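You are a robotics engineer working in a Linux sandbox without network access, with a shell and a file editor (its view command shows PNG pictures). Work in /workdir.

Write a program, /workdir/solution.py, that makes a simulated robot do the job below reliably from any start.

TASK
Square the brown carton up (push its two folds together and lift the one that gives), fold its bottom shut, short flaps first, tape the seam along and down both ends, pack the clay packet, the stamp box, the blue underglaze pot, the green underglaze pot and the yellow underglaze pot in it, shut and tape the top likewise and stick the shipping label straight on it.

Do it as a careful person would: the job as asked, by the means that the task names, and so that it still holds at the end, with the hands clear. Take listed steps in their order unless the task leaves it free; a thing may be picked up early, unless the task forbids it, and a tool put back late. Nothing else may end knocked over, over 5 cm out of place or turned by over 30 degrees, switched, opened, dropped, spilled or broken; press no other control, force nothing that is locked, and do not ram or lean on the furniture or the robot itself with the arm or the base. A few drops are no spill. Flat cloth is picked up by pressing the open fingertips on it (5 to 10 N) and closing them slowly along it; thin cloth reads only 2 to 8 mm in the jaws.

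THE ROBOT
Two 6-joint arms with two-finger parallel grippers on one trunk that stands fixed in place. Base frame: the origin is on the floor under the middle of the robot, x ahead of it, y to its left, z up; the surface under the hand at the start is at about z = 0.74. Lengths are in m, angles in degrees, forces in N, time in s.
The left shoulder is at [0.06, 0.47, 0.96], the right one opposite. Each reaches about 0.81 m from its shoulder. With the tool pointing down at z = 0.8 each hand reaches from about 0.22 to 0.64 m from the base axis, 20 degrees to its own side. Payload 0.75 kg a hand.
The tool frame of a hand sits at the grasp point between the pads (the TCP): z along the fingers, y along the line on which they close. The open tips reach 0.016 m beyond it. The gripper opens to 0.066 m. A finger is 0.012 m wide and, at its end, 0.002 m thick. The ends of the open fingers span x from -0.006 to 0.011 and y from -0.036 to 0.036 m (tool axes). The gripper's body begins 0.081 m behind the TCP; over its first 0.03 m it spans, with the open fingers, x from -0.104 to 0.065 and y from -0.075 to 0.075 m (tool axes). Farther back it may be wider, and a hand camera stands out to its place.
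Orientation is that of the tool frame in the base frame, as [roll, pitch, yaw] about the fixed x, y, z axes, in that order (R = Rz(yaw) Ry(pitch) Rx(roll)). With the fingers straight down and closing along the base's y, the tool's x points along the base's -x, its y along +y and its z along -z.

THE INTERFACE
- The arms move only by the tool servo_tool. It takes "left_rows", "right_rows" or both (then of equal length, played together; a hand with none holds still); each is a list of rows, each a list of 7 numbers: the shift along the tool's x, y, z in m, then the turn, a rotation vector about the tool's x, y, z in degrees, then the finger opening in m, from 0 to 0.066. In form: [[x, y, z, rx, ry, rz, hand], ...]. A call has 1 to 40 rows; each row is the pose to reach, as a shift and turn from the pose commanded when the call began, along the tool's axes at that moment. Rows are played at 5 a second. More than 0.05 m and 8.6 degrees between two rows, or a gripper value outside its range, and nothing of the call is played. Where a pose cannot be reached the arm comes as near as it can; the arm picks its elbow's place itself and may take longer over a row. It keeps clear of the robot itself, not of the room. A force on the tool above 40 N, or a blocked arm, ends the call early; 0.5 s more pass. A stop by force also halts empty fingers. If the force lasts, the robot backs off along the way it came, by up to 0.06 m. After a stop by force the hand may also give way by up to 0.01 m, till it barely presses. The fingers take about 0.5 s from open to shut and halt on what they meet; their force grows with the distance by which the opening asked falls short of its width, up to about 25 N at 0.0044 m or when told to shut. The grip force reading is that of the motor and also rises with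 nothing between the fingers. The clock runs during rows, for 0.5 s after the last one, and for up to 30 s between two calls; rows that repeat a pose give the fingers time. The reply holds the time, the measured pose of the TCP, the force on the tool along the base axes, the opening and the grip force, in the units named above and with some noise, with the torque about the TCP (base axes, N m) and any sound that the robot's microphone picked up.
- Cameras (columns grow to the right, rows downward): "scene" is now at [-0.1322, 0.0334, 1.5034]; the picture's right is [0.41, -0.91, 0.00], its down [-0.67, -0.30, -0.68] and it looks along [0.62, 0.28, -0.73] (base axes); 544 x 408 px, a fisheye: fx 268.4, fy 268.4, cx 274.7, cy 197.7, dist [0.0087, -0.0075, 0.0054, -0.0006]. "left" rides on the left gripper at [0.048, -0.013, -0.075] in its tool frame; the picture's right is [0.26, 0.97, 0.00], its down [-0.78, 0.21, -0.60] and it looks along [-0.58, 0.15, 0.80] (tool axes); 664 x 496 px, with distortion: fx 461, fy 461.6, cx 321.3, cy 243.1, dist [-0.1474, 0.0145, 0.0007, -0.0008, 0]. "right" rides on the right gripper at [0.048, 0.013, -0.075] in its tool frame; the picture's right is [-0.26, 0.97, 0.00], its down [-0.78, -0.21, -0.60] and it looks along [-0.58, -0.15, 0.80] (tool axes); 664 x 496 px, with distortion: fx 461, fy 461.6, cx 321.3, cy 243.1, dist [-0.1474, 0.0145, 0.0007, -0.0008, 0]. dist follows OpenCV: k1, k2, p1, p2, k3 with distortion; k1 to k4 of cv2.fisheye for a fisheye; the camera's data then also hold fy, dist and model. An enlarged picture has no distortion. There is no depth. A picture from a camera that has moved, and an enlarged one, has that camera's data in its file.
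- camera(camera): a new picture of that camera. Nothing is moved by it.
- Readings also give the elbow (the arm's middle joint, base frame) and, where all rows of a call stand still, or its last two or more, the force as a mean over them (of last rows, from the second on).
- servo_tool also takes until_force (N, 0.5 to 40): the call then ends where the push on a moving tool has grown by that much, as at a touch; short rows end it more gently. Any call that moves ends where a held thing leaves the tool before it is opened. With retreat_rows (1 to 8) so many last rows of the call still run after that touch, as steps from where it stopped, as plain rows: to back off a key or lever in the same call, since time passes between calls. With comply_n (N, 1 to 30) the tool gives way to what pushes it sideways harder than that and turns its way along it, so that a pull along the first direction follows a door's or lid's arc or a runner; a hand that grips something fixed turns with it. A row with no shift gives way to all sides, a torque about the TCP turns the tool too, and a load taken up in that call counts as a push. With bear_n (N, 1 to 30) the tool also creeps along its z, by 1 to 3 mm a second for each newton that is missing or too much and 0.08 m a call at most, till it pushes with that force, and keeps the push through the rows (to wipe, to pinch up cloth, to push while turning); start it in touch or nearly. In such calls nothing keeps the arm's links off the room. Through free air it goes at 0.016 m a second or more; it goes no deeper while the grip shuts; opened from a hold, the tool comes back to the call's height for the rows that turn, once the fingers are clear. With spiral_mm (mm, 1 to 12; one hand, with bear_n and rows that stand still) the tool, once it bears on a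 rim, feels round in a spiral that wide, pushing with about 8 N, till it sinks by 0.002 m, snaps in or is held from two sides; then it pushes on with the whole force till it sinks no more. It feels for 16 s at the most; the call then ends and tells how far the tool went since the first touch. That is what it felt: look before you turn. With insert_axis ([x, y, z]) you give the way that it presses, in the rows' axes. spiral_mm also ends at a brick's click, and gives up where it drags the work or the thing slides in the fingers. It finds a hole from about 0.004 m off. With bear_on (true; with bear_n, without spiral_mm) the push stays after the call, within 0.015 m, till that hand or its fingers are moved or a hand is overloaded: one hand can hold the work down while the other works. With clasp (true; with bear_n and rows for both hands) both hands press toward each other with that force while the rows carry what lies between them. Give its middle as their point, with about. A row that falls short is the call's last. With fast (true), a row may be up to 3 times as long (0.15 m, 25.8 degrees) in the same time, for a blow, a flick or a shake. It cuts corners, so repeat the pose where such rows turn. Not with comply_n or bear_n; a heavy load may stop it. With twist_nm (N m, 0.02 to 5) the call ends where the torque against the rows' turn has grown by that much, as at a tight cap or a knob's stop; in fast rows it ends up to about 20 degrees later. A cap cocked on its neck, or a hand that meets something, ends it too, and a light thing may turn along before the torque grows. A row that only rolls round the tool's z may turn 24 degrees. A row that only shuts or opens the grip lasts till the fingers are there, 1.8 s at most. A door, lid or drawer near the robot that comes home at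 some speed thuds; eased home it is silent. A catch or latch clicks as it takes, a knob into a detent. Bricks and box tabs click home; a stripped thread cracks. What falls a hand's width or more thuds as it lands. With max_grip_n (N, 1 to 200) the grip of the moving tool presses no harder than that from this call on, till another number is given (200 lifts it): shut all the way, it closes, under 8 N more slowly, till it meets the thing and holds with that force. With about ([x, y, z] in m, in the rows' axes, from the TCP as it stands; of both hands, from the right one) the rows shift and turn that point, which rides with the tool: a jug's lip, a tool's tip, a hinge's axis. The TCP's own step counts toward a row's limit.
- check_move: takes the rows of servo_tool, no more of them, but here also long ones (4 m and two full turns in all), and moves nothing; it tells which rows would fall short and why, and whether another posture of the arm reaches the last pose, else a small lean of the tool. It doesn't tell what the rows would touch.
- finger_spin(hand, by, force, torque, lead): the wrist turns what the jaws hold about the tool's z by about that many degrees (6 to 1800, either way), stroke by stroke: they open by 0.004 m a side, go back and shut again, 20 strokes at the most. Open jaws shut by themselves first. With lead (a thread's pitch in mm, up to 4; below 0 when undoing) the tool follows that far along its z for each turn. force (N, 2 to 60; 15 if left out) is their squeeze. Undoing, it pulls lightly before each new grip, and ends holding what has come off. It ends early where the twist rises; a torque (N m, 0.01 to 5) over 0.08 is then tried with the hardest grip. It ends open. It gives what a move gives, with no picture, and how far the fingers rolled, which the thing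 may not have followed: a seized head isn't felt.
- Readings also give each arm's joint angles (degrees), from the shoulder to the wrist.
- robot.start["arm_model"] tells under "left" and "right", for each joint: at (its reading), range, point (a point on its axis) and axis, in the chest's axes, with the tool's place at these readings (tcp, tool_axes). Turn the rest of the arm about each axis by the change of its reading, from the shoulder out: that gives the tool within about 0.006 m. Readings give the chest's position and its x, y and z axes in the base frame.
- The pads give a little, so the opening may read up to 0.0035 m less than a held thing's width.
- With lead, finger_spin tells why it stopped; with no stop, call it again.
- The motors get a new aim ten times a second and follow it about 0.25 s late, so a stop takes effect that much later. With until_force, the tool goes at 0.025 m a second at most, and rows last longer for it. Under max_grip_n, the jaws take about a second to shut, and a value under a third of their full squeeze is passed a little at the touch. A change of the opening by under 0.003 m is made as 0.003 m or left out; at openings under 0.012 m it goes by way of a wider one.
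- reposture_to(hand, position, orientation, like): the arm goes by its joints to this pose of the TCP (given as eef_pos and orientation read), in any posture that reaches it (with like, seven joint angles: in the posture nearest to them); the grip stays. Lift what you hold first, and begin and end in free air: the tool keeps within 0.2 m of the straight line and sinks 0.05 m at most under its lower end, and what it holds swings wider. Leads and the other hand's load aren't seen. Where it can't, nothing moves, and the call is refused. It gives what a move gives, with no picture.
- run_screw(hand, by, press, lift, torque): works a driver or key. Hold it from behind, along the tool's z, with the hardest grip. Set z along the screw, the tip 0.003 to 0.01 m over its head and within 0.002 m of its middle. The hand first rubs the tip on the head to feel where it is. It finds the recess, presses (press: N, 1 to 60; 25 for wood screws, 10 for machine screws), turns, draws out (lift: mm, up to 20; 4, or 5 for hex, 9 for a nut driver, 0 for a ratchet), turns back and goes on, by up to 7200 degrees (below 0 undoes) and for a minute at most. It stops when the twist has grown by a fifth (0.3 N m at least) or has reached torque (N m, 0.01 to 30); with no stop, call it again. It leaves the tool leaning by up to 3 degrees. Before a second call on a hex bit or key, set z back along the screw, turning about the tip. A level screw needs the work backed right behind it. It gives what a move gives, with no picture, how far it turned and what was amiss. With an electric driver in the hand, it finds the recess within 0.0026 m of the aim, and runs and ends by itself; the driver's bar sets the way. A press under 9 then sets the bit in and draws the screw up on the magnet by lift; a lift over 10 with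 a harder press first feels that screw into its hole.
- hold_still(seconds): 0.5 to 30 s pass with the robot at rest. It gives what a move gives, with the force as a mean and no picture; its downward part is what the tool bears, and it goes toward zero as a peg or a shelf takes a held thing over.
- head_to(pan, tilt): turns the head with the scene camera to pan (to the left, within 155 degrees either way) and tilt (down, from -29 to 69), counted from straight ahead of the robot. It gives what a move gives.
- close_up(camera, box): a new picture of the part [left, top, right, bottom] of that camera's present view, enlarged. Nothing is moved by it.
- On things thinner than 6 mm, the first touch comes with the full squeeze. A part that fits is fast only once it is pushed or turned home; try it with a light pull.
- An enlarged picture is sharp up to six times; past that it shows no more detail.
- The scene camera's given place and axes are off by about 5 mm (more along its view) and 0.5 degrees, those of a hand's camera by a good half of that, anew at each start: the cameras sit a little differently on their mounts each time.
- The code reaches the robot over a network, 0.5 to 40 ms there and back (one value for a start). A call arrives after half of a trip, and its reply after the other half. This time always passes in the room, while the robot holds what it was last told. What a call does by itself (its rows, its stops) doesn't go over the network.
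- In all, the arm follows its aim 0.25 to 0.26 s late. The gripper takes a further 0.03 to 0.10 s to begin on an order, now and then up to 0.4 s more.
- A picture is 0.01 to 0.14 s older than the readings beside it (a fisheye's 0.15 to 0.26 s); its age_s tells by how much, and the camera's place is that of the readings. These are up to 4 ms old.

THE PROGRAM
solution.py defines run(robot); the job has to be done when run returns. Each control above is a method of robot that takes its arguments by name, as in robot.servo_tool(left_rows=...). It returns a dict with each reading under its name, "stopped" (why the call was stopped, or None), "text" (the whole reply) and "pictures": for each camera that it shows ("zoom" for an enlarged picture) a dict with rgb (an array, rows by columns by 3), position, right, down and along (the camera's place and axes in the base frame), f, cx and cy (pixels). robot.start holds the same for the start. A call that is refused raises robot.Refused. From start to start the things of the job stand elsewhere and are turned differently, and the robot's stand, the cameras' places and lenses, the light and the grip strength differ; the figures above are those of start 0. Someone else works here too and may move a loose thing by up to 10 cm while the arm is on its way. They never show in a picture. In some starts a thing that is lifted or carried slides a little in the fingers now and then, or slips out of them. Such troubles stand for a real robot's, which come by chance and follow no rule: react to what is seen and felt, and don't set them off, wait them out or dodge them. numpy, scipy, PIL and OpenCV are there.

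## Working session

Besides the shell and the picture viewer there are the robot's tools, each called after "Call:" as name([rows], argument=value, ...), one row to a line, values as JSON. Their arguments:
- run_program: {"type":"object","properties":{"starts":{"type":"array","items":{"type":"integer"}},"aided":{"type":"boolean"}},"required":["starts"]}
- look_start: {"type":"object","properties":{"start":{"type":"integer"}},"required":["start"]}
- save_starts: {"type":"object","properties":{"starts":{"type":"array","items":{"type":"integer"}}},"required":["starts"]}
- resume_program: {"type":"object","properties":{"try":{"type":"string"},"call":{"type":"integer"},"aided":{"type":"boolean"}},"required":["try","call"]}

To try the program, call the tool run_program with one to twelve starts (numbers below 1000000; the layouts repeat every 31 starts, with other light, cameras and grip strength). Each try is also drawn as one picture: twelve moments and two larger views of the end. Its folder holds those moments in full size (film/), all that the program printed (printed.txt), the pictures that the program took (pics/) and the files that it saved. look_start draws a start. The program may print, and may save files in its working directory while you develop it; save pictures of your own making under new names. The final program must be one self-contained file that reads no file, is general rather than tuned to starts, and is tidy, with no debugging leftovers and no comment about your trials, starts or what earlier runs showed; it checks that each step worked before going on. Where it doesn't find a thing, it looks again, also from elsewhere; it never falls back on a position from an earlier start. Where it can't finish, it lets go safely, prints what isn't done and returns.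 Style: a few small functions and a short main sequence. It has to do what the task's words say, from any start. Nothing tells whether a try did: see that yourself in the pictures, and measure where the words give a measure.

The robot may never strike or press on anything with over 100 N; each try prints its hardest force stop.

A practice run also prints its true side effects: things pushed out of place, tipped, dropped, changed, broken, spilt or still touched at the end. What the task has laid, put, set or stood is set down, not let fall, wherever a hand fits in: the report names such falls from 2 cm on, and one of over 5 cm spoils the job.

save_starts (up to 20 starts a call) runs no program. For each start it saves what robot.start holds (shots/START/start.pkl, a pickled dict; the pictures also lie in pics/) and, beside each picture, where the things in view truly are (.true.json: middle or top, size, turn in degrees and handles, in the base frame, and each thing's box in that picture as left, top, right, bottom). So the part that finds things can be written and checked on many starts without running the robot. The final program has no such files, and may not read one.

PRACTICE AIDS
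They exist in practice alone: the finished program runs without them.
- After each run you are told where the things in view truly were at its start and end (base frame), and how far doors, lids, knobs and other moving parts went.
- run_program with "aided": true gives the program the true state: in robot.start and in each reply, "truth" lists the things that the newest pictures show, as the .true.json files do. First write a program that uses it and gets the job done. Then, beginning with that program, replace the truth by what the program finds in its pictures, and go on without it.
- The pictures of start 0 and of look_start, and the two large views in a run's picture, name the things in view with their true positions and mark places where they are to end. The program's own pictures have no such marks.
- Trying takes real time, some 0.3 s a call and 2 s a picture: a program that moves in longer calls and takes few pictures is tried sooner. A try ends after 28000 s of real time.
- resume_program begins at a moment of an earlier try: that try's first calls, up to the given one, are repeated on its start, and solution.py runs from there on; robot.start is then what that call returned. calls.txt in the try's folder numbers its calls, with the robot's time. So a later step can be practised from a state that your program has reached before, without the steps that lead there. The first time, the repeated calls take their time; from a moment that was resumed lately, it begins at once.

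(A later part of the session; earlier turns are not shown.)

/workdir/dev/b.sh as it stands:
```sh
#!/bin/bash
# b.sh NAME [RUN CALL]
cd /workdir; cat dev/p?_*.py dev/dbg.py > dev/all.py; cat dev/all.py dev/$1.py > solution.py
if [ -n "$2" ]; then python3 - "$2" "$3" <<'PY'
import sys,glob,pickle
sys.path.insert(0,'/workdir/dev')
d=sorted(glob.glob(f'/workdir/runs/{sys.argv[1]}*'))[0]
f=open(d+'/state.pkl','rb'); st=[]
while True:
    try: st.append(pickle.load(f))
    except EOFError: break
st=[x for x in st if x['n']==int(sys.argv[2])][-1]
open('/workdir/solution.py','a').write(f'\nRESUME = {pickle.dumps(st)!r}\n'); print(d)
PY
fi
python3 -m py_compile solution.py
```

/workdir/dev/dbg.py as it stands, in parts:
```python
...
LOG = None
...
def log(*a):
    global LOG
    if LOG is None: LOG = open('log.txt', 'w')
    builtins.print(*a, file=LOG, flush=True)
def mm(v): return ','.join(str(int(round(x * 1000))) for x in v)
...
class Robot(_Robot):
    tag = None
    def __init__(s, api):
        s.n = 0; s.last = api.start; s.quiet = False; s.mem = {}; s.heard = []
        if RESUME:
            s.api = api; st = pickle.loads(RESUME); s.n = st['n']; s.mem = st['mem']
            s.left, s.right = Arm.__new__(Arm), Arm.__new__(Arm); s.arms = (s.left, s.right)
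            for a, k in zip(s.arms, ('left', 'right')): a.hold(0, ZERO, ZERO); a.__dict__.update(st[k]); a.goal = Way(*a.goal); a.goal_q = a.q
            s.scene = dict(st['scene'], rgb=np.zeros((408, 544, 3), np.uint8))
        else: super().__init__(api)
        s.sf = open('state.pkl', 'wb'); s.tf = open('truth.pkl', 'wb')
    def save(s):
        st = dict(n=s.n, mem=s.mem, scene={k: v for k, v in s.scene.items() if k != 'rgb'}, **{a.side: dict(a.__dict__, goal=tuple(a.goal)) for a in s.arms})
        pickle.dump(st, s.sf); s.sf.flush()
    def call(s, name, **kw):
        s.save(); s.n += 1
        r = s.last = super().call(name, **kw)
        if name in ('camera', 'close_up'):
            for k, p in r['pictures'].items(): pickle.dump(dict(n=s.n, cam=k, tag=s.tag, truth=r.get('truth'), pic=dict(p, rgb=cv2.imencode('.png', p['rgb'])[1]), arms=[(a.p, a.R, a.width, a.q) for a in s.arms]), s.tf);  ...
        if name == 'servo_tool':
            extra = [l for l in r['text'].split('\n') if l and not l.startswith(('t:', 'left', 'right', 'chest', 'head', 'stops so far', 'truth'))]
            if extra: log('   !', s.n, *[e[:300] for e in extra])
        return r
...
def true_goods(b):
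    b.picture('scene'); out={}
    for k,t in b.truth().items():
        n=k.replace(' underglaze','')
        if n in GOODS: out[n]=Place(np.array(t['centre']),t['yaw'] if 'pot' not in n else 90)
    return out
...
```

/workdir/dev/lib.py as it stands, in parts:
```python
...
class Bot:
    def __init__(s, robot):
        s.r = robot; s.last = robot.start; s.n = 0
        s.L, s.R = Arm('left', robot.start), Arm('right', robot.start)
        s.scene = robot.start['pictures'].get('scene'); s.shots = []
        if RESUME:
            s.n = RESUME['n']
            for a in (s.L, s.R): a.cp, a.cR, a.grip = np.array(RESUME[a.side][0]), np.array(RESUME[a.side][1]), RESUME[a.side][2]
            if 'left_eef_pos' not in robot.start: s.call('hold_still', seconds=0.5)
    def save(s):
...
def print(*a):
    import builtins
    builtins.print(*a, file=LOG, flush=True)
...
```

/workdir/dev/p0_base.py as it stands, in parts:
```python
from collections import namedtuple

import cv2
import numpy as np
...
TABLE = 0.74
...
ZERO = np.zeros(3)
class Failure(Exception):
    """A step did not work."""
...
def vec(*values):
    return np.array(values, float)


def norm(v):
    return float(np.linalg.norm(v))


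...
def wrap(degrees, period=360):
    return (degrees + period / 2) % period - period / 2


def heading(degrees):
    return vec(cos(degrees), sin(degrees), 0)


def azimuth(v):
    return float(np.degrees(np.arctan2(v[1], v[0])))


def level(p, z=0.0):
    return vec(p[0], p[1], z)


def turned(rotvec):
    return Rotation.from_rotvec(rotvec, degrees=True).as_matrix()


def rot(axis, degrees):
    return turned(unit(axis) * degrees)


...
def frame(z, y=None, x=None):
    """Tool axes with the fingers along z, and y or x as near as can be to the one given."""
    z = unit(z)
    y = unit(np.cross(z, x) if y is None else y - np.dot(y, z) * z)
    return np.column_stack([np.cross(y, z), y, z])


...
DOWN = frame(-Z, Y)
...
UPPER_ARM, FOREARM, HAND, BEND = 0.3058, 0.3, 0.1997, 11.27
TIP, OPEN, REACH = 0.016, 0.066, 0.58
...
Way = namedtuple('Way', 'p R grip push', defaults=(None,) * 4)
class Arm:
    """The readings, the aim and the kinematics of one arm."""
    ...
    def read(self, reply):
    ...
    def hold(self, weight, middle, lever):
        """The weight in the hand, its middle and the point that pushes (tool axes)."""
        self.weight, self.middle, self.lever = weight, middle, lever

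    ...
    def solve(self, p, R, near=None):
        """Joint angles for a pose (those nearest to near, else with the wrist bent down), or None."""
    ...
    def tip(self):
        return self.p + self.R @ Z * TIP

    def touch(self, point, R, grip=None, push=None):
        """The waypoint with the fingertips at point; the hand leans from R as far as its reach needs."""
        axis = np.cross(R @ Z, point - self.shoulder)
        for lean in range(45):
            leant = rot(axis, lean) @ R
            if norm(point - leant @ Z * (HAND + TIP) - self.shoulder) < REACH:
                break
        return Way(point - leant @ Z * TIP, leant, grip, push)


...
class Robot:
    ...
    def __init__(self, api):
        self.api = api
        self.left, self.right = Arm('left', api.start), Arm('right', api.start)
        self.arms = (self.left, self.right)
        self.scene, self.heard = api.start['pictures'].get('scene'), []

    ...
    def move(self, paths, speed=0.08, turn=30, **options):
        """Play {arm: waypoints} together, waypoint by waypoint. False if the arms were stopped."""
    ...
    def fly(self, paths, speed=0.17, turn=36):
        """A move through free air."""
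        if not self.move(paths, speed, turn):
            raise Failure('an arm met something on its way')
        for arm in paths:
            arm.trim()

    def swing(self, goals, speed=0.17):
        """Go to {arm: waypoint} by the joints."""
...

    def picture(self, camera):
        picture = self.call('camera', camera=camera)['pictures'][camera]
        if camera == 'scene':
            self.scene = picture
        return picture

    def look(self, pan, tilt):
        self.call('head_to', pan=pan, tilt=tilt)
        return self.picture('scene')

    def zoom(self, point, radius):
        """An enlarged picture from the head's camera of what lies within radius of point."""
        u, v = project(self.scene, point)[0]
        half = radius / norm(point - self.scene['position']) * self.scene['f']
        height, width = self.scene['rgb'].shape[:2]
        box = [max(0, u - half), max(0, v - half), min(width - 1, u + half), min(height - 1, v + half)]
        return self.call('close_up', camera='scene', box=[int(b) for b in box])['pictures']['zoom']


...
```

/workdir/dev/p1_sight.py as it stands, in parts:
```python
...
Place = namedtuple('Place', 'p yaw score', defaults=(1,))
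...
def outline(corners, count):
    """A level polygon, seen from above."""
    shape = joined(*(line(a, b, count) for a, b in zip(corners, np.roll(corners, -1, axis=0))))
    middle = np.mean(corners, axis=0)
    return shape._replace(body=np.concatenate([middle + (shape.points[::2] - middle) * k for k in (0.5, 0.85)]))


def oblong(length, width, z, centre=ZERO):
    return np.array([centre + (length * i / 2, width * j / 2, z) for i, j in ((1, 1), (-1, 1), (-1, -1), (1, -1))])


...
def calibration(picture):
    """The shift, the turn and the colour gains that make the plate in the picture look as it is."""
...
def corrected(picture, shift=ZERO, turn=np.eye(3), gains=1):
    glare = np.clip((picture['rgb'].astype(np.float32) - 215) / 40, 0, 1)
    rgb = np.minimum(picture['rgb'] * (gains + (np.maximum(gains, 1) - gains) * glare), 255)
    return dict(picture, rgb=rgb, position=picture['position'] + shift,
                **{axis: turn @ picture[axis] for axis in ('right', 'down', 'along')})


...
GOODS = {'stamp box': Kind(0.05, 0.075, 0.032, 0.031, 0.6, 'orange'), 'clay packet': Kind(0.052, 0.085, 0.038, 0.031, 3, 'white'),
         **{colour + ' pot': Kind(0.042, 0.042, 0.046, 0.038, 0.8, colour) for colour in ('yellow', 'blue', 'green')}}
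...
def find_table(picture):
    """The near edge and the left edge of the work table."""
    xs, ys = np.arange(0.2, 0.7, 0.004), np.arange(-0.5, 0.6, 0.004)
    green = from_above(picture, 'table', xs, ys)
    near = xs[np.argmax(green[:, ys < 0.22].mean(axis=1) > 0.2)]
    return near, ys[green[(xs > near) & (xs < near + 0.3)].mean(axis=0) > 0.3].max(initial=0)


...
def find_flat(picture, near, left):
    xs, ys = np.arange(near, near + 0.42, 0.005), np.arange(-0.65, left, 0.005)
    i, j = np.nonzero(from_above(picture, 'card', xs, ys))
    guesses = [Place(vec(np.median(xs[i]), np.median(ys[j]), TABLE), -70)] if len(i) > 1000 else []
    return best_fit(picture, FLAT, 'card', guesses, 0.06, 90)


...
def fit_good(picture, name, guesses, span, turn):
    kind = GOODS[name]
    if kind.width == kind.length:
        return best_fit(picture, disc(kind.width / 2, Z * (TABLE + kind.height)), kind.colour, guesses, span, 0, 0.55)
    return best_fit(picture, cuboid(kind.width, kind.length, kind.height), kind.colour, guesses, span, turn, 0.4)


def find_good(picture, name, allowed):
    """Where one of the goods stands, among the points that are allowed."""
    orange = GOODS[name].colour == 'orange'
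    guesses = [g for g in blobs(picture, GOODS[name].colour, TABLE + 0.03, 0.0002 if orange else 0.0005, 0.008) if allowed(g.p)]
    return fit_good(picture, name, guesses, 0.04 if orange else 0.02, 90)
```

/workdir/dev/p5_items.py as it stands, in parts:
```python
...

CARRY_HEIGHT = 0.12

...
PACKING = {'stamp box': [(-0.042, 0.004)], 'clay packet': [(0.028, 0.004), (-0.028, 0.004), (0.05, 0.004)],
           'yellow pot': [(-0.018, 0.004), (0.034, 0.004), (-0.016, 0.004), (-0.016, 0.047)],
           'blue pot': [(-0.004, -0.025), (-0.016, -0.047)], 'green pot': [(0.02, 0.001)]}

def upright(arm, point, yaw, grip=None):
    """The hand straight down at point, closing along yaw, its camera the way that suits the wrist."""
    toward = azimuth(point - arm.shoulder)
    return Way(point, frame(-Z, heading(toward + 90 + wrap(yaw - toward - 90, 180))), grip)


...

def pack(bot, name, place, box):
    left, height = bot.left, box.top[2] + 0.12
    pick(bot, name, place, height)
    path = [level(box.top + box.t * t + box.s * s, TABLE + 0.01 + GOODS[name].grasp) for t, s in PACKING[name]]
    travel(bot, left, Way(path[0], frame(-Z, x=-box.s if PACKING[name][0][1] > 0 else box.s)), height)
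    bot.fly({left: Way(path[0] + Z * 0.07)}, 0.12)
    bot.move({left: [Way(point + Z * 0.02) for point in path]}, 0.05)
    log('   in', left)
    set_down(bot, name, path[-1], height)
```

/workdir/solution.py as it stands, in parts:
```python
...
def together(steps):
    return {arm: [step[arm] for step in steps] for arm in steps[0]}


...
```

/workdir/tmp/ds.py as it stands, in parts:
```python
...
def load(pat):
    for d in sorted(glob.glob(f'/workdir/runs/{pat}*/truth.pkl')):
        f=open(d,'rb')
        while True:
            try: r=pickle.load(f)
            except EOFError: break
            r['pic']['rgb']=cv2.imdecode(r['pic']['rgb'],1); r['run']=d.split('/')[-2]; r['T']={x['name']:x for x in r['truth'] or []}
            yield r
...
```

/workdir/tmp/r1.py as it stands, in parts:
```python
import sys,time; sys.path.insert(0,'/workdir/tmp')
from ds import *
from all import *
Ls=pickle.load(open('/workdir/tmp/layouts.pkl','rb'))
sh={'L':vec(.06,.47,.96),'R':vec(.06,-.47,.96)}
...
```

```bash
cd /workdir; python3 - <<'E'
s=open('dev/p0_base.py').read()
s=s.replace("from collections import namedtuple\n","from collections import namedtuple\nfrom itertools import product\n")
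s=s.replace("self.scene, self.heard = api.start['pictures'].get('scene'), []","self.scene, self.correction, self.heard = None, None, []")
i=s.index("    def picture(self, camera):"); j=s.index("    def zoom(")
s=s[:i]+'''    def look(self, pan=-8, tilt=52):
        """Turn the head, and check its camera on the base plate."""
        self.call('head_to', pan=pan, tilt=tilt)
        picture = self.call('camera', camera='scene')['pictures']['scene']
        self.correction = calibration(picture)
        self.scene = corrected(picture, *self.correction)

    def picture(self, arm):
        return corrected(self.call('camera', camera=arm.side)['pictures'][arm.side], gains=self.correction[2])

'''+s[j:]
s=s.replace("        return self.call('close_up', camera='scene', box=[int(b) for b in box])['pictures']['zoom']\n","""        return corrected(self.call('close_up', camera='scene', box=[int(b) for b in box])['pictures']['zoom'], *self.correction)

    def rest(self, *arms):
        \"\"\"Take these arms up and out of the way.\"\"\"
        low = [arm for arm in arms if arm.goal.p[2] < 1.0]
        if low:
            self.fly({arm: arm.touch(level(arm.tip(), min(1.02, arm.p[2] + 0.12)), arm.goal.R, None, ZERO) for arm in low})
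        self.swing({arm: Way(vec(0.3, 0.47 * arm.sign, 1.08), DOWN, OPEN, ZERO) for arm in arms})

    def find(self, name, finder, point, radius, free=()):
        \"\"\"What finder makes of a picture round point; failing that, with the free arms away and the head turned.\"\"\"
        for attempt in range(3):
            if attempt:
                if free:
                    self.rest(*free)
                self.look(-8 + 12 * (-1) ** attempt, 52 + 2 * attempt)
            found = finder(self.zoom(point, radius + 0.05 * attempt))
            if found:
                return found
        raise Failure(f'the {name} is not to be seen')
""")
s=s.replace("    def touch(self,","""    def reaches(self, way, least=0.2, most=0.594):
        return least < norm(way.p - way.R @ Z * HAND - self.shoulder) < most

    def touch(self,""")
open('dev/p0_base.py','w').write(s)

s=open('dev/p1_sight.py').read()
s+='''

# A thing on the table that hands and carton are to stay clear of; its length lies along yaw.
Block = namedtuple('Block', 'p yaw length width height')


def clearance(points, blocks):
    """The least distance of the points from the blocks; below zero inside."""
    least = 1
    for block in blocks:
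        q = abs((np.reshape(points, (-1, 3)) - level(block.p, TABLE)) @ rot(Z, block.yaw)) - (block.length / 2, block.width / 2, block.height)
        least = min(least, np.min(np.linalg.norm(np.maximum(q, 0), axis=1) + np.minimum(q.max(axis=1), 0)))
    return least


class Bench:
    """What has been seen of the table and the things on it."""

    def __init__(self, bot):
        self.bot, self.goods = bot, {}
        bot.rest(*bot.arms)
        bot.look()
        self.near, self.left = find_table(bot.scene)
        self.label = bot.find('label', find_label, vec(self.near + 0.33, self.left - 0.18, TABLE + 0.07), 0.22)
        self.see_gun()
        self.see_flat()
        picture = bot.zoom(vec(self.near + 0.2, self.left - 0.22, TABLE), 0.34)
        for name in GOODS:
            self.goods[name] = self.seek(picture, name) or self.see_good(name)

    def see_gun(self):
        self.gun = self.bot.find('tape gun', find_gun, vec(self.near + 0.23, self.left - 0.84, TABLE), 0.3, [self.bot.right])
        return self.gun

    def see_flat(self):
        self.flat = self.bot.find('carton', lambda picture: find_flat(picture, self.near, self.left),
                                  vec(self.near + 0.19, self.left - 0.5, TABLE), 0.38, self.bot.arms)
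        return self.flat

    def seek(self, picture, name):
        last = self.goods.get(name)

        def allowed(p):
            on_table = 0.2 < p[0] < self.near + 0.43 and -0.35 < p[1] < self.left
            return (on_table or (last and norm((p - last.p)[:2]) < 0.14)) and clearance(level(p, TABLE), self.blocks(name)) > 0.005
        return find_good(picture, name, allowed)

    def see_good(self, name, free=()):
        last = self.goods.get(name)
        point, radius = (last.p, 0.2) if last else (vec(self.near + 0.2, self.left - 0.3, TABLE), 0.4)
        self.goods[name] = self.bot.find(name, lambda picture: self.seek(picture, name), point, radius, free)
        return self.goods[name]

    def feeder(self):
        return Block(self.label.p + heading(self.label.yaw) * 0.014, self.label.yaw, 0.145, 0.12, 0.078)

    def blocks(self, but=None):
        return [self.feeder()] + [Block(place.p, place.yaw, *GOODS[name][:3]) for name, place in self.goods.items() if name != but]
'''
open('dev/p1_sight.py','w').write(s)

s=open('dev/p5_items.py').read()
i=s.index("def upright("); j=s.index("def pack(")
s=s[:i]+'''# Points on the outside of the open hand (tool axes): the fingers, the rail and the two cameras.
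HAND_POINTS = np.array([(x, y * side, z) for side in (1, -1) for x, y, z in (
    (0, 0.036, 0.016), (0, 0.046, -0.012), (0, 0.056, -0.04), (0.02, 0.075, -0.07), (-0.02, 0.075, -0.07), (0.065, 0.025, -0.063), (-0.104, 0.025, -0.096))])

# How a hand takes one of the goods: its closing line turned from the good's width, its lean about that line, and its roll.
Grasp = namedtuple('Grasp', 'arm twist lean roll')


def grasp_way(grasp, name, place, grip=None):
    toward = azimuth(place.p - grasp.arm.shoulder)
    closing = heading(toward + 90 + wrap(place.yaw + grasp.twist - toward - 90, 180))
    R = rot(closing, grasp.lean) @ rot(np.cross(Z, closing), grasp.roll) @ frame(-Z, closing)
    return Way(level(place.p, TABLE + GOODS[name].grasp), R, grip)


def within_reach(arm, way):
    return arm.reaches(way) and arm.reaches(way._replace(p=level(way.p, CARRY_HEIGHT)))


def choose_grasp(bench, name, arms):
    """The most upright grasp that is within reach and keeps clear of the neighbours."""
    place, blocks, pot = bench.goods[name], bench.blocks(name), name.endswith('pot')

    def awkwardness(g):
        return abs(g.lean) + 3 * abs(g.roll) + (0 if pot else 1.5 * abs(g.twist)) + 35 * arms.index(g.arm)

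    options = product(arms, range(-90, 90, 15) if pot else range(-16, 17, 8), range(-40, 41, 5), [0] if pot else range(-16, 17, 4))
    best, lowest = None, np.inf
    for grasp in sorted(map(Grasp._make, options), key=awkwardness):
        if awkwardness(grasp) > lowest:
            break
        way = grasp_way(grasp, name, place)
        if within_reach(grasp.arm, way):
            cost = awkwardness(grasp) + 3000 * max(0, 0.012 - clearance(way.p + HAND_POINTS @ way.R.T, blocks)) + 2 * abs(way.R[0, 1])
            if cost < lowest:
                best, lowest = grasp, cost
    if best is None:
        raise Failure(f'the {name} is out of reach')
    return best


def travel(bot, arm, way, height):
    """Up to that height, and on it to over way."""
    if arm.goal.p[2] < height - 0.005:
        bot.fly({arm: arm.touch(level(arm.goal.p, height) + arm.goal.R @ Z * TIP, arm.goal.R)})
    bot.swing({arm: way._replace(p=level(way.p, height))})


def holds(arm, name):
    return -0.008 < arm.width - GOODS[name].width < 0.005


def try_pick(bot, bench, name, grasp, height):
    """Look at the good from close by, take it and lift it."""
    arm, kind, place = grasp.arm, GOODS[name], bench.goods[name]
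    way = grasp_way(grasp, name, place, OPEN)
    travel(bot, arm, way, height)
    bot.fly({arm: Way(way.p - way.R @ vec(-0.012, 0, 0.04) + Z * abs(way.R[2, 0]) * 0.03)})
    seen = fit_good(bot.picture(arm), name, [place], 0.02, 10)
    log('   seen', name, grasp[1:], seen and (mm(seen.p - place.p), round(seen.yaw - place.yaw), round(seen.score, 2)))
    if not seen:
        return False
    way = Way(level(seen.p, way.p[2]), rot(Z, seen.yaw - place.yaw) @ way.R)
    bot.fly({arm: way._replace(p=way.p - way.R @ Z * 0.04)}, 0.1)
    if not bot.move({arm: way}, 0.06) or norm(arm.p - way.p) > 0.009:
        return False
    bot.move({arm: [Way(grip=0)] * 6}, max_grip_n=18)
    log('   grip', name, arm.width)
    if not holds(arm, name):
        return False
    arm.hold(kind.weight, ZERO, ZERO)
    return bot.move({arm: Way(level(way.p, height))}, 0.12) and holds(arm, name)


def let_go(bot, arm, opening, height):
    arm.hold(0, ZERO, ZERO)
    bot.move({arm: [Way(grip=opening)] * 3}, max_grip_n=200)
    bot.fly({arm: arm.touch(level(arm.goal.p, height) + arm.goal.R @ Z * TIP, arm.goal.R, None, ZERO)}, 0.12)


def pick(bot, bench, name, arms, height):
    for _ in range(4):
        grasp = choose_grasp(bench, name, arms)
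        if try_pick(bot, bench, name, grasp, height):
            return grasp
        let_go(bot, grasp.arm, OPEN, height)
        bot.rest(grasp.arm)
        bench.see_good(name)
    raise Failure(f'the {name} cannot be picked up')


def set_down(bot, arm, name, point, height):
    bot.move({arm: Way(point - Z * 0.002)}, 0.04)
    log('   down', arm)
    let_go(bot, arm, GOODS[name].width + 0.008, height)


def parking_spots(bench):
    """Along the near edge, to the left of where the carton will be handled."""
    for y in (0.54, 0.45, 0.36):
        near = max(0.275, bench.near + (0.035 if y < bench.left + 0.04 else -0.08))
        far = bench.near + (0.25 if y < bench.left + 0.12 else 0.19 if y < bench.left + 0.2 else 0.13)
        yield from (vec(x, y, TABLE) for x in np.arange(near, far, 0.01))


def handover_spots(bench):
    """Beside the flat carton, the nearest to the left arm first."""
    spots = [vec(x, y, TABLE) for x in np.arange(bench.near + 0.05, 0.56, 0.02) for y in np.arange(-0.14, 0.16, 0.02)]
    flat = Block(bench.flat.p, bench.flat.yaw, 0.38, 0.26, 0.01)
    return sorted((p for p in spots if clearance(p, [flat]) > 0.05), key=lambda p: norm(p - bench.bot.left.shoulder))


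def choose_spot(bench, name, grasp, held):
    """A free spot and the waypoint that stands the good on it, its width crosswise."""
    arm, kind = grasp.arm, GOODS[name]
    room = outline(oblong(kind.length + 0.03, 0.106, TABLE), 6)
    upright = rot(held[:, 1] * (1, 1, 0), grasp.lean) @ frame(-Z, held[:, 1])
    turns = [wrap(yaw - azimuth(held[:, 1])) for yaw in (90, -90)] if arm.sign > 0 else [0, 20, -20, 40, -40]
    for spot in (parking_spots if arm.sign > 0 else handover_spots)(bench):
        for turn in turns if clearance(spot + np.r_[room.points, room.body] * (1, 1, 0), bench.blocks(name)) > 0 else ():
            way = Way(level(spot, TABLE + kind.grasp), rot(Z, turn) @ upright)
            q = arm.solve(way.p, way.R)
            if within_reach(arm, way) and q is not None and q[4] > 0 and abs(q[5]) < 150:
                return Place(spot, azimuth(way.R[:, 1])), way
    raise Failure(f'there is no room for the {name}')


def shift(bot, bench, name):
    """Carry one of the goods to a parking spot, or with the right hand to where the left one reaches it."""
    grasp = pick(bot, bench, name, bot.arms, CARRY_HEIGHT)
    arm = grasp.arm
    place, way = choose_spot(bench, name, grasp, arm.goal.R)
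    travel(bot, arm, way, CARRY_HEIGHT)
    bot.fly({arm: Way(way.p + Z * 0.02)}, 0.1)
    set_down(bot, arm, name, way.p, CARRY_HEIGHT)
    bench.goods[name] = place
    if arm is bot.right:
        bot.rest(arm)
        bench.see_good(name)


def clear_the_table(bot, bench):
    """Stand the goods aside, the nearest to the left arm first."""
    for _ in range(12):
        waiting = [name for name, place in bench.goods.items() if place.p[1] < 0.345]
        if not waiting:
            return
        shift(bot, bench, min(waiting, key=lambda name: norm(bench.goods[name].p - bot.left.shoulder)))
    raise Failure('the goods cannot be stood aside')


'''+s[j:]
s=s.replace("CARRY_HEIGHT = 0.12","CARRY_HEIGHT = TABLE + 0.14")
i=s.index("def pack(")
s=s[:i]+'''def pack(bot, bench, name, box):
    left, height = bot.left, box.top[2] + 0.12
    pick(bot, bench, name, [left], height)
    path = [level(box.top + box.t * t + box.s * s, TABLE + 0.01 + GOODS[name].grasp) for t, s in PACKING[name]]
    travel(bot, left, Way(path[0], frame(-Z, x=-box.s if PACKING[name][0][1] > 0 else box.s)), height)
    bot.fly({left: Way(path[0] + Z * 0.07)}, 0.12)
    bot.move({left: [Way(point + Z * 0.02) for point in path]}, 0.05)
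    log('   in', left)
    set_down(bot, left, name, path[-1], height)
    del bench.goods[name]
'''
open('dev/p5_items.py','w').write(s)

s=open('dev/dbg.py').read()
s=s.replace("s.scene = dict(st['scene'], rgb=np.zeros((408, 544, 3), np.uint8))","s.scene = dict(st['scene'], rgb=np.zeros((408, 544, 3), np.uint8)); s.correction = st.get('correction', (ZERO, np.eye(3), np.ones(3, np.float32)))\n            if st.get('bench'):\n                s.bench = Bench.__new__(Bench); s.bench.__dict__.update({k: (Place(*v) if isinstance(v, tuple) else {n: Place(*p) for n, p in v.items()} if isinstance(v, dict) else v) for k, v in st['bench'].items()}, bot=s)")
s=s.replace("scene={k: v for k, v in s.scene.items() if k != 'rgb'},","scene={k: v for k, v in (s.scene or {}).items() if k != 'rgb'}, correction=s.correction, bench=s.bench and {k: (tuple(v) if isinstance(v, tuple) else {n: tuple(p) for n, p in v.items()} if isinstance(v, dict) else v) for k, v in s.bench.__dict__.items() if k != 'bot'},")
s=s.replace("    tag = None\n","    tag = bench = None\n    def snap(s, cam='scene'): return s.call('camera', camera=cam)['pictures'][cam]\n")
s=s.replace("b.picture('scene')","b.snap()").replace("arms=[(a.p","correction=s.correction, arms=[(a.p")
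open('dev/dbg.py','w').write(s)
E
cat > dev/p2_flat.py <<'E'


# ---------------------------------------------------------------- the flat carton

FLAT_TOP = TABLE + 0.009


def on_flat(flat, point):
    return level(flat.p + rot(Z, flat.yaw) @ point, FLAT_TOP)


def pressing(arm, point, force, rise=0.0, opening=0.02):
    """Both fingertips on point, the hand as upright as its reach allows."""
    return arm.touch(point + Z * rise, frame(-Z, x=level(arm.shoulder - point)), opening, -Z * force)


def slide_flat(bot, flat, goal, spots):
    """Press the fingertips on {arm: spot of the carton} and slide it to goal."""
    path = [Place(flat.p + (goal.p - flat.p) * min(1, 1.5 * k), flat.yaw + (goal.yaw - flat.yaw) * k) for k in np.linspace(0, 1, 10)]

    def ways(at, force, rise=0.0):
        return {arm: pressing(arm, on_flat(at, spot), force, rise) for arm, spot in spots.items()}

    bot.swing(ways(flat, 0, 0.14))
    bot.fly(ways(flat, 0, 0.025))
    bot.move(together([ways(flat, 8)] + [ways(at, 8) for at in path]), 0.07)
    log('   slid', *spots)
    bot.fly(together([ways(goal, 0), ways(goal, 0, 0.14)]))
E
cat > dev/e17.py <<'E'
def main(b):
    L,R=b.arms; b.quiet=True
    B=b.bench=Bench(b); log(mm((B.near,B.left)),*[(k,mm(v.p[:2]),round(v.yaw)) for k,v in dict(B.goods,gun=B.gun,flat=B.flat,label=B.label).items()])
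    clear_the_table(b,B); b.rest(L); log(b.n,*[(k[:2],mm(v.p-B.see_good(k).p)) for k,v in list(B.goods.items())]); b.zoom(vec(.36,.42,.76),.25)
    goal=Place(vec(.39,-.2,TABLE),-90); show=lambda:log(b.n,'flat',mm(B.see_flat().p),round(B.flat.yaw))
    slide_flat(b,B.flat,goal._replace(yaw=B.flat.yaw),{R:ZERO}); b.rest(R); show()
    spots={a:min((vec(i,j,0) for i in(-.15,0,.15) for j in(-.09,0,.09)),key=lambda p:max(norm(on_flat(f,p)-a.shoulder) for f in(B.flat,goal))) for a in b.arms}
    slide_flat(b,B.flat,goal,spots); b.rest(L,R); show()
E
cat > dev/mock.py <<'E'
# kinematic dry run of solution.py with layouts as perception: mock.py STARTS [q]
import sys,os,pickle,runpy,numpy as np,importlib.util,time
from scipy.spatial.transform import Rotation as Ro
os.chdir('/workdir/tmp'); spec=importlib.util.spec_from_file_location('sol','/workdir/solution.py'); S=importlib.util.module_from_spec(spec); spec.loader.exec_module(S); g=S.__dict__
Ls=pickle.load(open('layouts.pkl','rb'))
class Api:
    def __init__(s,n):
        s.start=pickle.load(open(f'/workdir/shots/{n}/start.pkl','rb')); s.t=0
        s.k={k:g['Arm'](k,s.start) for k in('left','right')}
        s.c={k:(a.p,a.R) for k,a in s.k.items()}; s.w={k:.066 for k in s.k}
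        if g.get('RESUME'):
            st=pickle.loads(g['RESUME'])
            for k in s.k: s.c[k]=st[k]['command']; s.k[k].q=st[k]['q']
    def reply(s):
        r=dict(stopped=None,text='',pictures={})
        for k,(p,R) in s.c.items():
            q=s.k[k].solve(p,R,s.k[k].q); s.k[k].q=s.k[k].q if q is None else q
            r.update({k+'_eef_pos':p,k+'_orientation':Ro.from_matrix(R).as_euler('xyz',degrees=True),k+'_contact_force':np.zeros(3),k+'_width':s.w[k],k+'_joint angles':np.insert(s.k[k].q,2,0)})
        return r
    def servo_tool(s,**kw):
        for k in s.k:
            rows=kw.get(k+'_rows')
            if rows:
                assert len(rows)<=40,len(rows); a=np.array([[0]*7]+rows,float); assert a[1:,6].min()>=0 and a[:,6].max()<=.066
                assert np.linalg.norm(np.diff(a[:,:3],axis=0),axis=1).max()<=.05
                Q=Ro.from_rotvec(a[:,3:6],degrees=True); m=np.degrees((Q[:-1].inv()*Q[1:]).magnitude()).max(); assert m<=8.6,m
                p,R=s.c[k]; lo=999; fast=0
                for row,Qi in zip(a[1:],Q[1:]):
                    q=s.k[k].solve(p+R@row[:3],R@Qi.as_matrix(),s.k[k].q)
                    if q is not None: fast=max(fast,abs(q-s.k[k].q).max()); s.k[k].q=q; lo=min(lo,abs(q[4]))
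                if fast>25: g['log']('   ! wrist',k,'min q5',round(lo),'step',round(fast),where())
                s.c[k]=(p+R@a[-1,:3],R@Q[-1].as_matrix()); s.w[k]=a[-1,6]; n=len(rows)
        s.t+=n/5+.5
        return s.reply()
    def __getattr__(s,n): return lambda **kw:s.reply()
def where():
    import traceback; return [(f.name,f.lineno) for f in traceback.extract_stack() if 'solution' in f.filename and f.name not in('run','main','play','move','call','fly','swing','<genexpr>')]
def patch(l):
    P=lambda v:S.Place(*v)
    def init(s,bot):
        s.bot=bot; bot.rest(*bot.arms); s.near,s.left=l['table']; s.label=P(l['label']); s.flat=P(l['flat']); s.goods={k:P(v) for k,v in l['goods'].items()}; s.gun=P(l['gun'] or (S.vec(.564,-.617,.769),-2))
    S.Bench.__init__=init; S.Bench.see_good=lambda s,n,*a:s.goods[n]; S.Bench.see_flat=lambda s:s.flat; S.Bench.see_gun=lambda s:s.gun
    S.Robot.zoom=S.Robot.picture=S.Robot.look=S.Robot.snap=lambda *a:None
    S.fit_good=lambda pic,name,gs,*a:gs[0]; S.holds=lambda *a:True; S.Arm.trim=lambda s:None; S.Arm.compensate0=getattr(S.Arm,'compensate0',S.Arm.compensate)
    def comp(s,way): s.compensate0(way); return way.p,way.R
    S.Arm.compensate=comp
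    if os.path.exists('/workdir/dev/mockx.py'): exec(open('/workdir/dev/mockx.py').read(),dict(S=S,l=l,np=np))
for n in (range(31) if sys.argv[1]=='all' else eval(sys.argv[1]+',')):
    patch(Ls[n]); S.LOG=None; api=Api(n); g['run'](api); S.LOG and S.LOG.close()
    t=open('log.txt').read().split('\n'); pat=tuple(os.environ.get('G','').split('|')) if os.environ.get('G') else ()
    print(n,f'{api.t:.0f}s',*[l for l in t if l.startswith(('   !','FAIL')+pat) or (len(sys.argv)>2 and l[:1].isdigit())],sep='\n' if len(sys.argv)>2 else ' ')
E
dev/b.sh e17; time G='   seen' python3 dev/mock.py all 2>&1 | sed 's/   seen [a-z]* [a-z]* (0, 0, 0) ([^)]*)//g; s/   seen \([a-z]\{2\}\)[a-z]* [a-z]* \(([^)]*)\) ([^)]*)/\1\2/g; s/  */ /g' | cut -c1-260
```

```text
0 131s bl(-75, 0, 0) gr(-90, 0, 0) ye(-45, 0, 0) st(0, -15, -8)
1 148s bl(15, 0, 0) gr(60, 0, 0) ye(30, -25, 0) ye(-45, 0, 0)
2 132s bl(45, 0, 0) gr(-30, 0, 0) st(0, -15, 0)
3 131s gr(-75, 0, 0) bl(-90, -5, 0)
4 128s ye(-15, 0, 0) bl(-90, 0, 0) gr(30, 0, 0) 
5 122s gr(30, 0, 0) ye(-90, 0, 0)
6 128s bl(45, 0, 0) gr(-15, 0, 0) ye(30, 0, 0) 
7 120s ye(-60, 0, 0) gr(-45, 0, 0) 
8 126s gr(60, 0, 0) ye(45, 0, 0) st(0, -15, 0)
9 154s bl(-15, 0, 0) ye(15, 0, 0) st(0, -5, 0) gr(-75, -10, 0) gr(-15, 0, 0)
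10 120s ye(-90, 0, 0) st(-16, 0, 0) gr(-75, 0, 0) bl(-30, 0, 0)
11 87s bl(15, 0, 0) ye(-45, 0, 0) st(0, -40, 8) ! no IK 50 left 3 604,63,771 d 0.588 ! no IK 51 left 0 604,63,771 d 0.588 FAILURE there is no room for the stamp box [('main', 1227), ('clear_the_table', 1110), ('shift', 1094), ('choose_spot', 1087)]
12 140s bl(-90, 0, 0) gr(60, -20, 0) ye(-90, -5, 0) ye(-15, 0, 0) FAILURE a pose is out of reach [('main', 1231), ('slide_flat', 646), ('swing', 256)]
13 127s ye(30, 0, 0) bl(75, 0, 0) st(0, -10, 0)
14 126s gr(-45, 0, 0) ye(-45, 0, 0) bl(45, 0, 0)
15 128s bl(-45, 0, 0) gr(-90, 0, 0) 
16 130s bl(-90, 0, 0) gr(-90, 0, 0) 
17 93s bl(60, 0, 0) ye(75, 0, 0) gr(-45, 0, 0) st(0, -40, 0) FAILURE there is no room for the stamp box [('main', 1227), ('clear_the_table', 1110), ('shift', 1094), ('choose_spot', 1087)]
18 162s bl(-45, 0, 0) ye(-90, -25, 0) ! jump 44 left 1 5,12,142,-61,2,65 5,13,142,-108,2,112 ! wrist left min q5 2 step 47 [('clear_the_table', 1110), ('shift', 1097), ('set_down', 1055)] ! jump 46 left 0 5,15,142,-140,3,144 5,10,142,-38,3,42 ! wrist left min 
19 128s gr(60, 0, 0) ye(-75, 0, 0) bl(75, 0, 0)
20 155s bl(-90, 0, 0) gr(-30, 0, 0) st(0, -10, 0) ye(45, 0, 0) 
21 162s ye(75, -5, 0) bl(-15, -30, 0) st(0, -25, -16) ! no IK 81 left 2 371,-178,761 d 0.583
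22 127s ye(-30, 0, 0) bl(-15, 0, 0) gr(75, 0, 0) 
23 130s bl(-45, 0, 0) gr(15, 0, 0) ye(-30, 0, 0) st(0, -15, 0)
24 124s bl(45, 0, 0) gr(30, 0, 0) ye(45, 0, 0) 
25 129s gr(-45, 0, 0) ye(45, 0, 0) bl(-60, -5, 0) st(0, 0, -16)
26 124s bl(-75, 0, 0) gr(-90, 0, 0) ye(-45, 0, 0) 
27 128s bl(-90, 0, 0) gr(-45, 0, 0) 
28 155s bl(45, 0, 0) gr(75, 0, 0) ye(-30, 0, 0) 
29 122s bl(-15, 0, 0) gr(-60, 0, 0)
30 124s bl(-60, 0, 0) st(-16, 0, 0) ye(-45, -20, 0) ! jump 54 left 2 6,7,151,-48,3,53 6,9,151,-101,2,106 ! wrist left min q5 2 step 53 [('clear_the_table', 1110), ('shift', 1097), ('set_down', 1055)] ! jump 56 left 0 6,9,151,-101,2,106 6,4,151,-19,6,24 ! wrist
real	1m34.132s
user	1m2.115s
sys	0m0.697s
```

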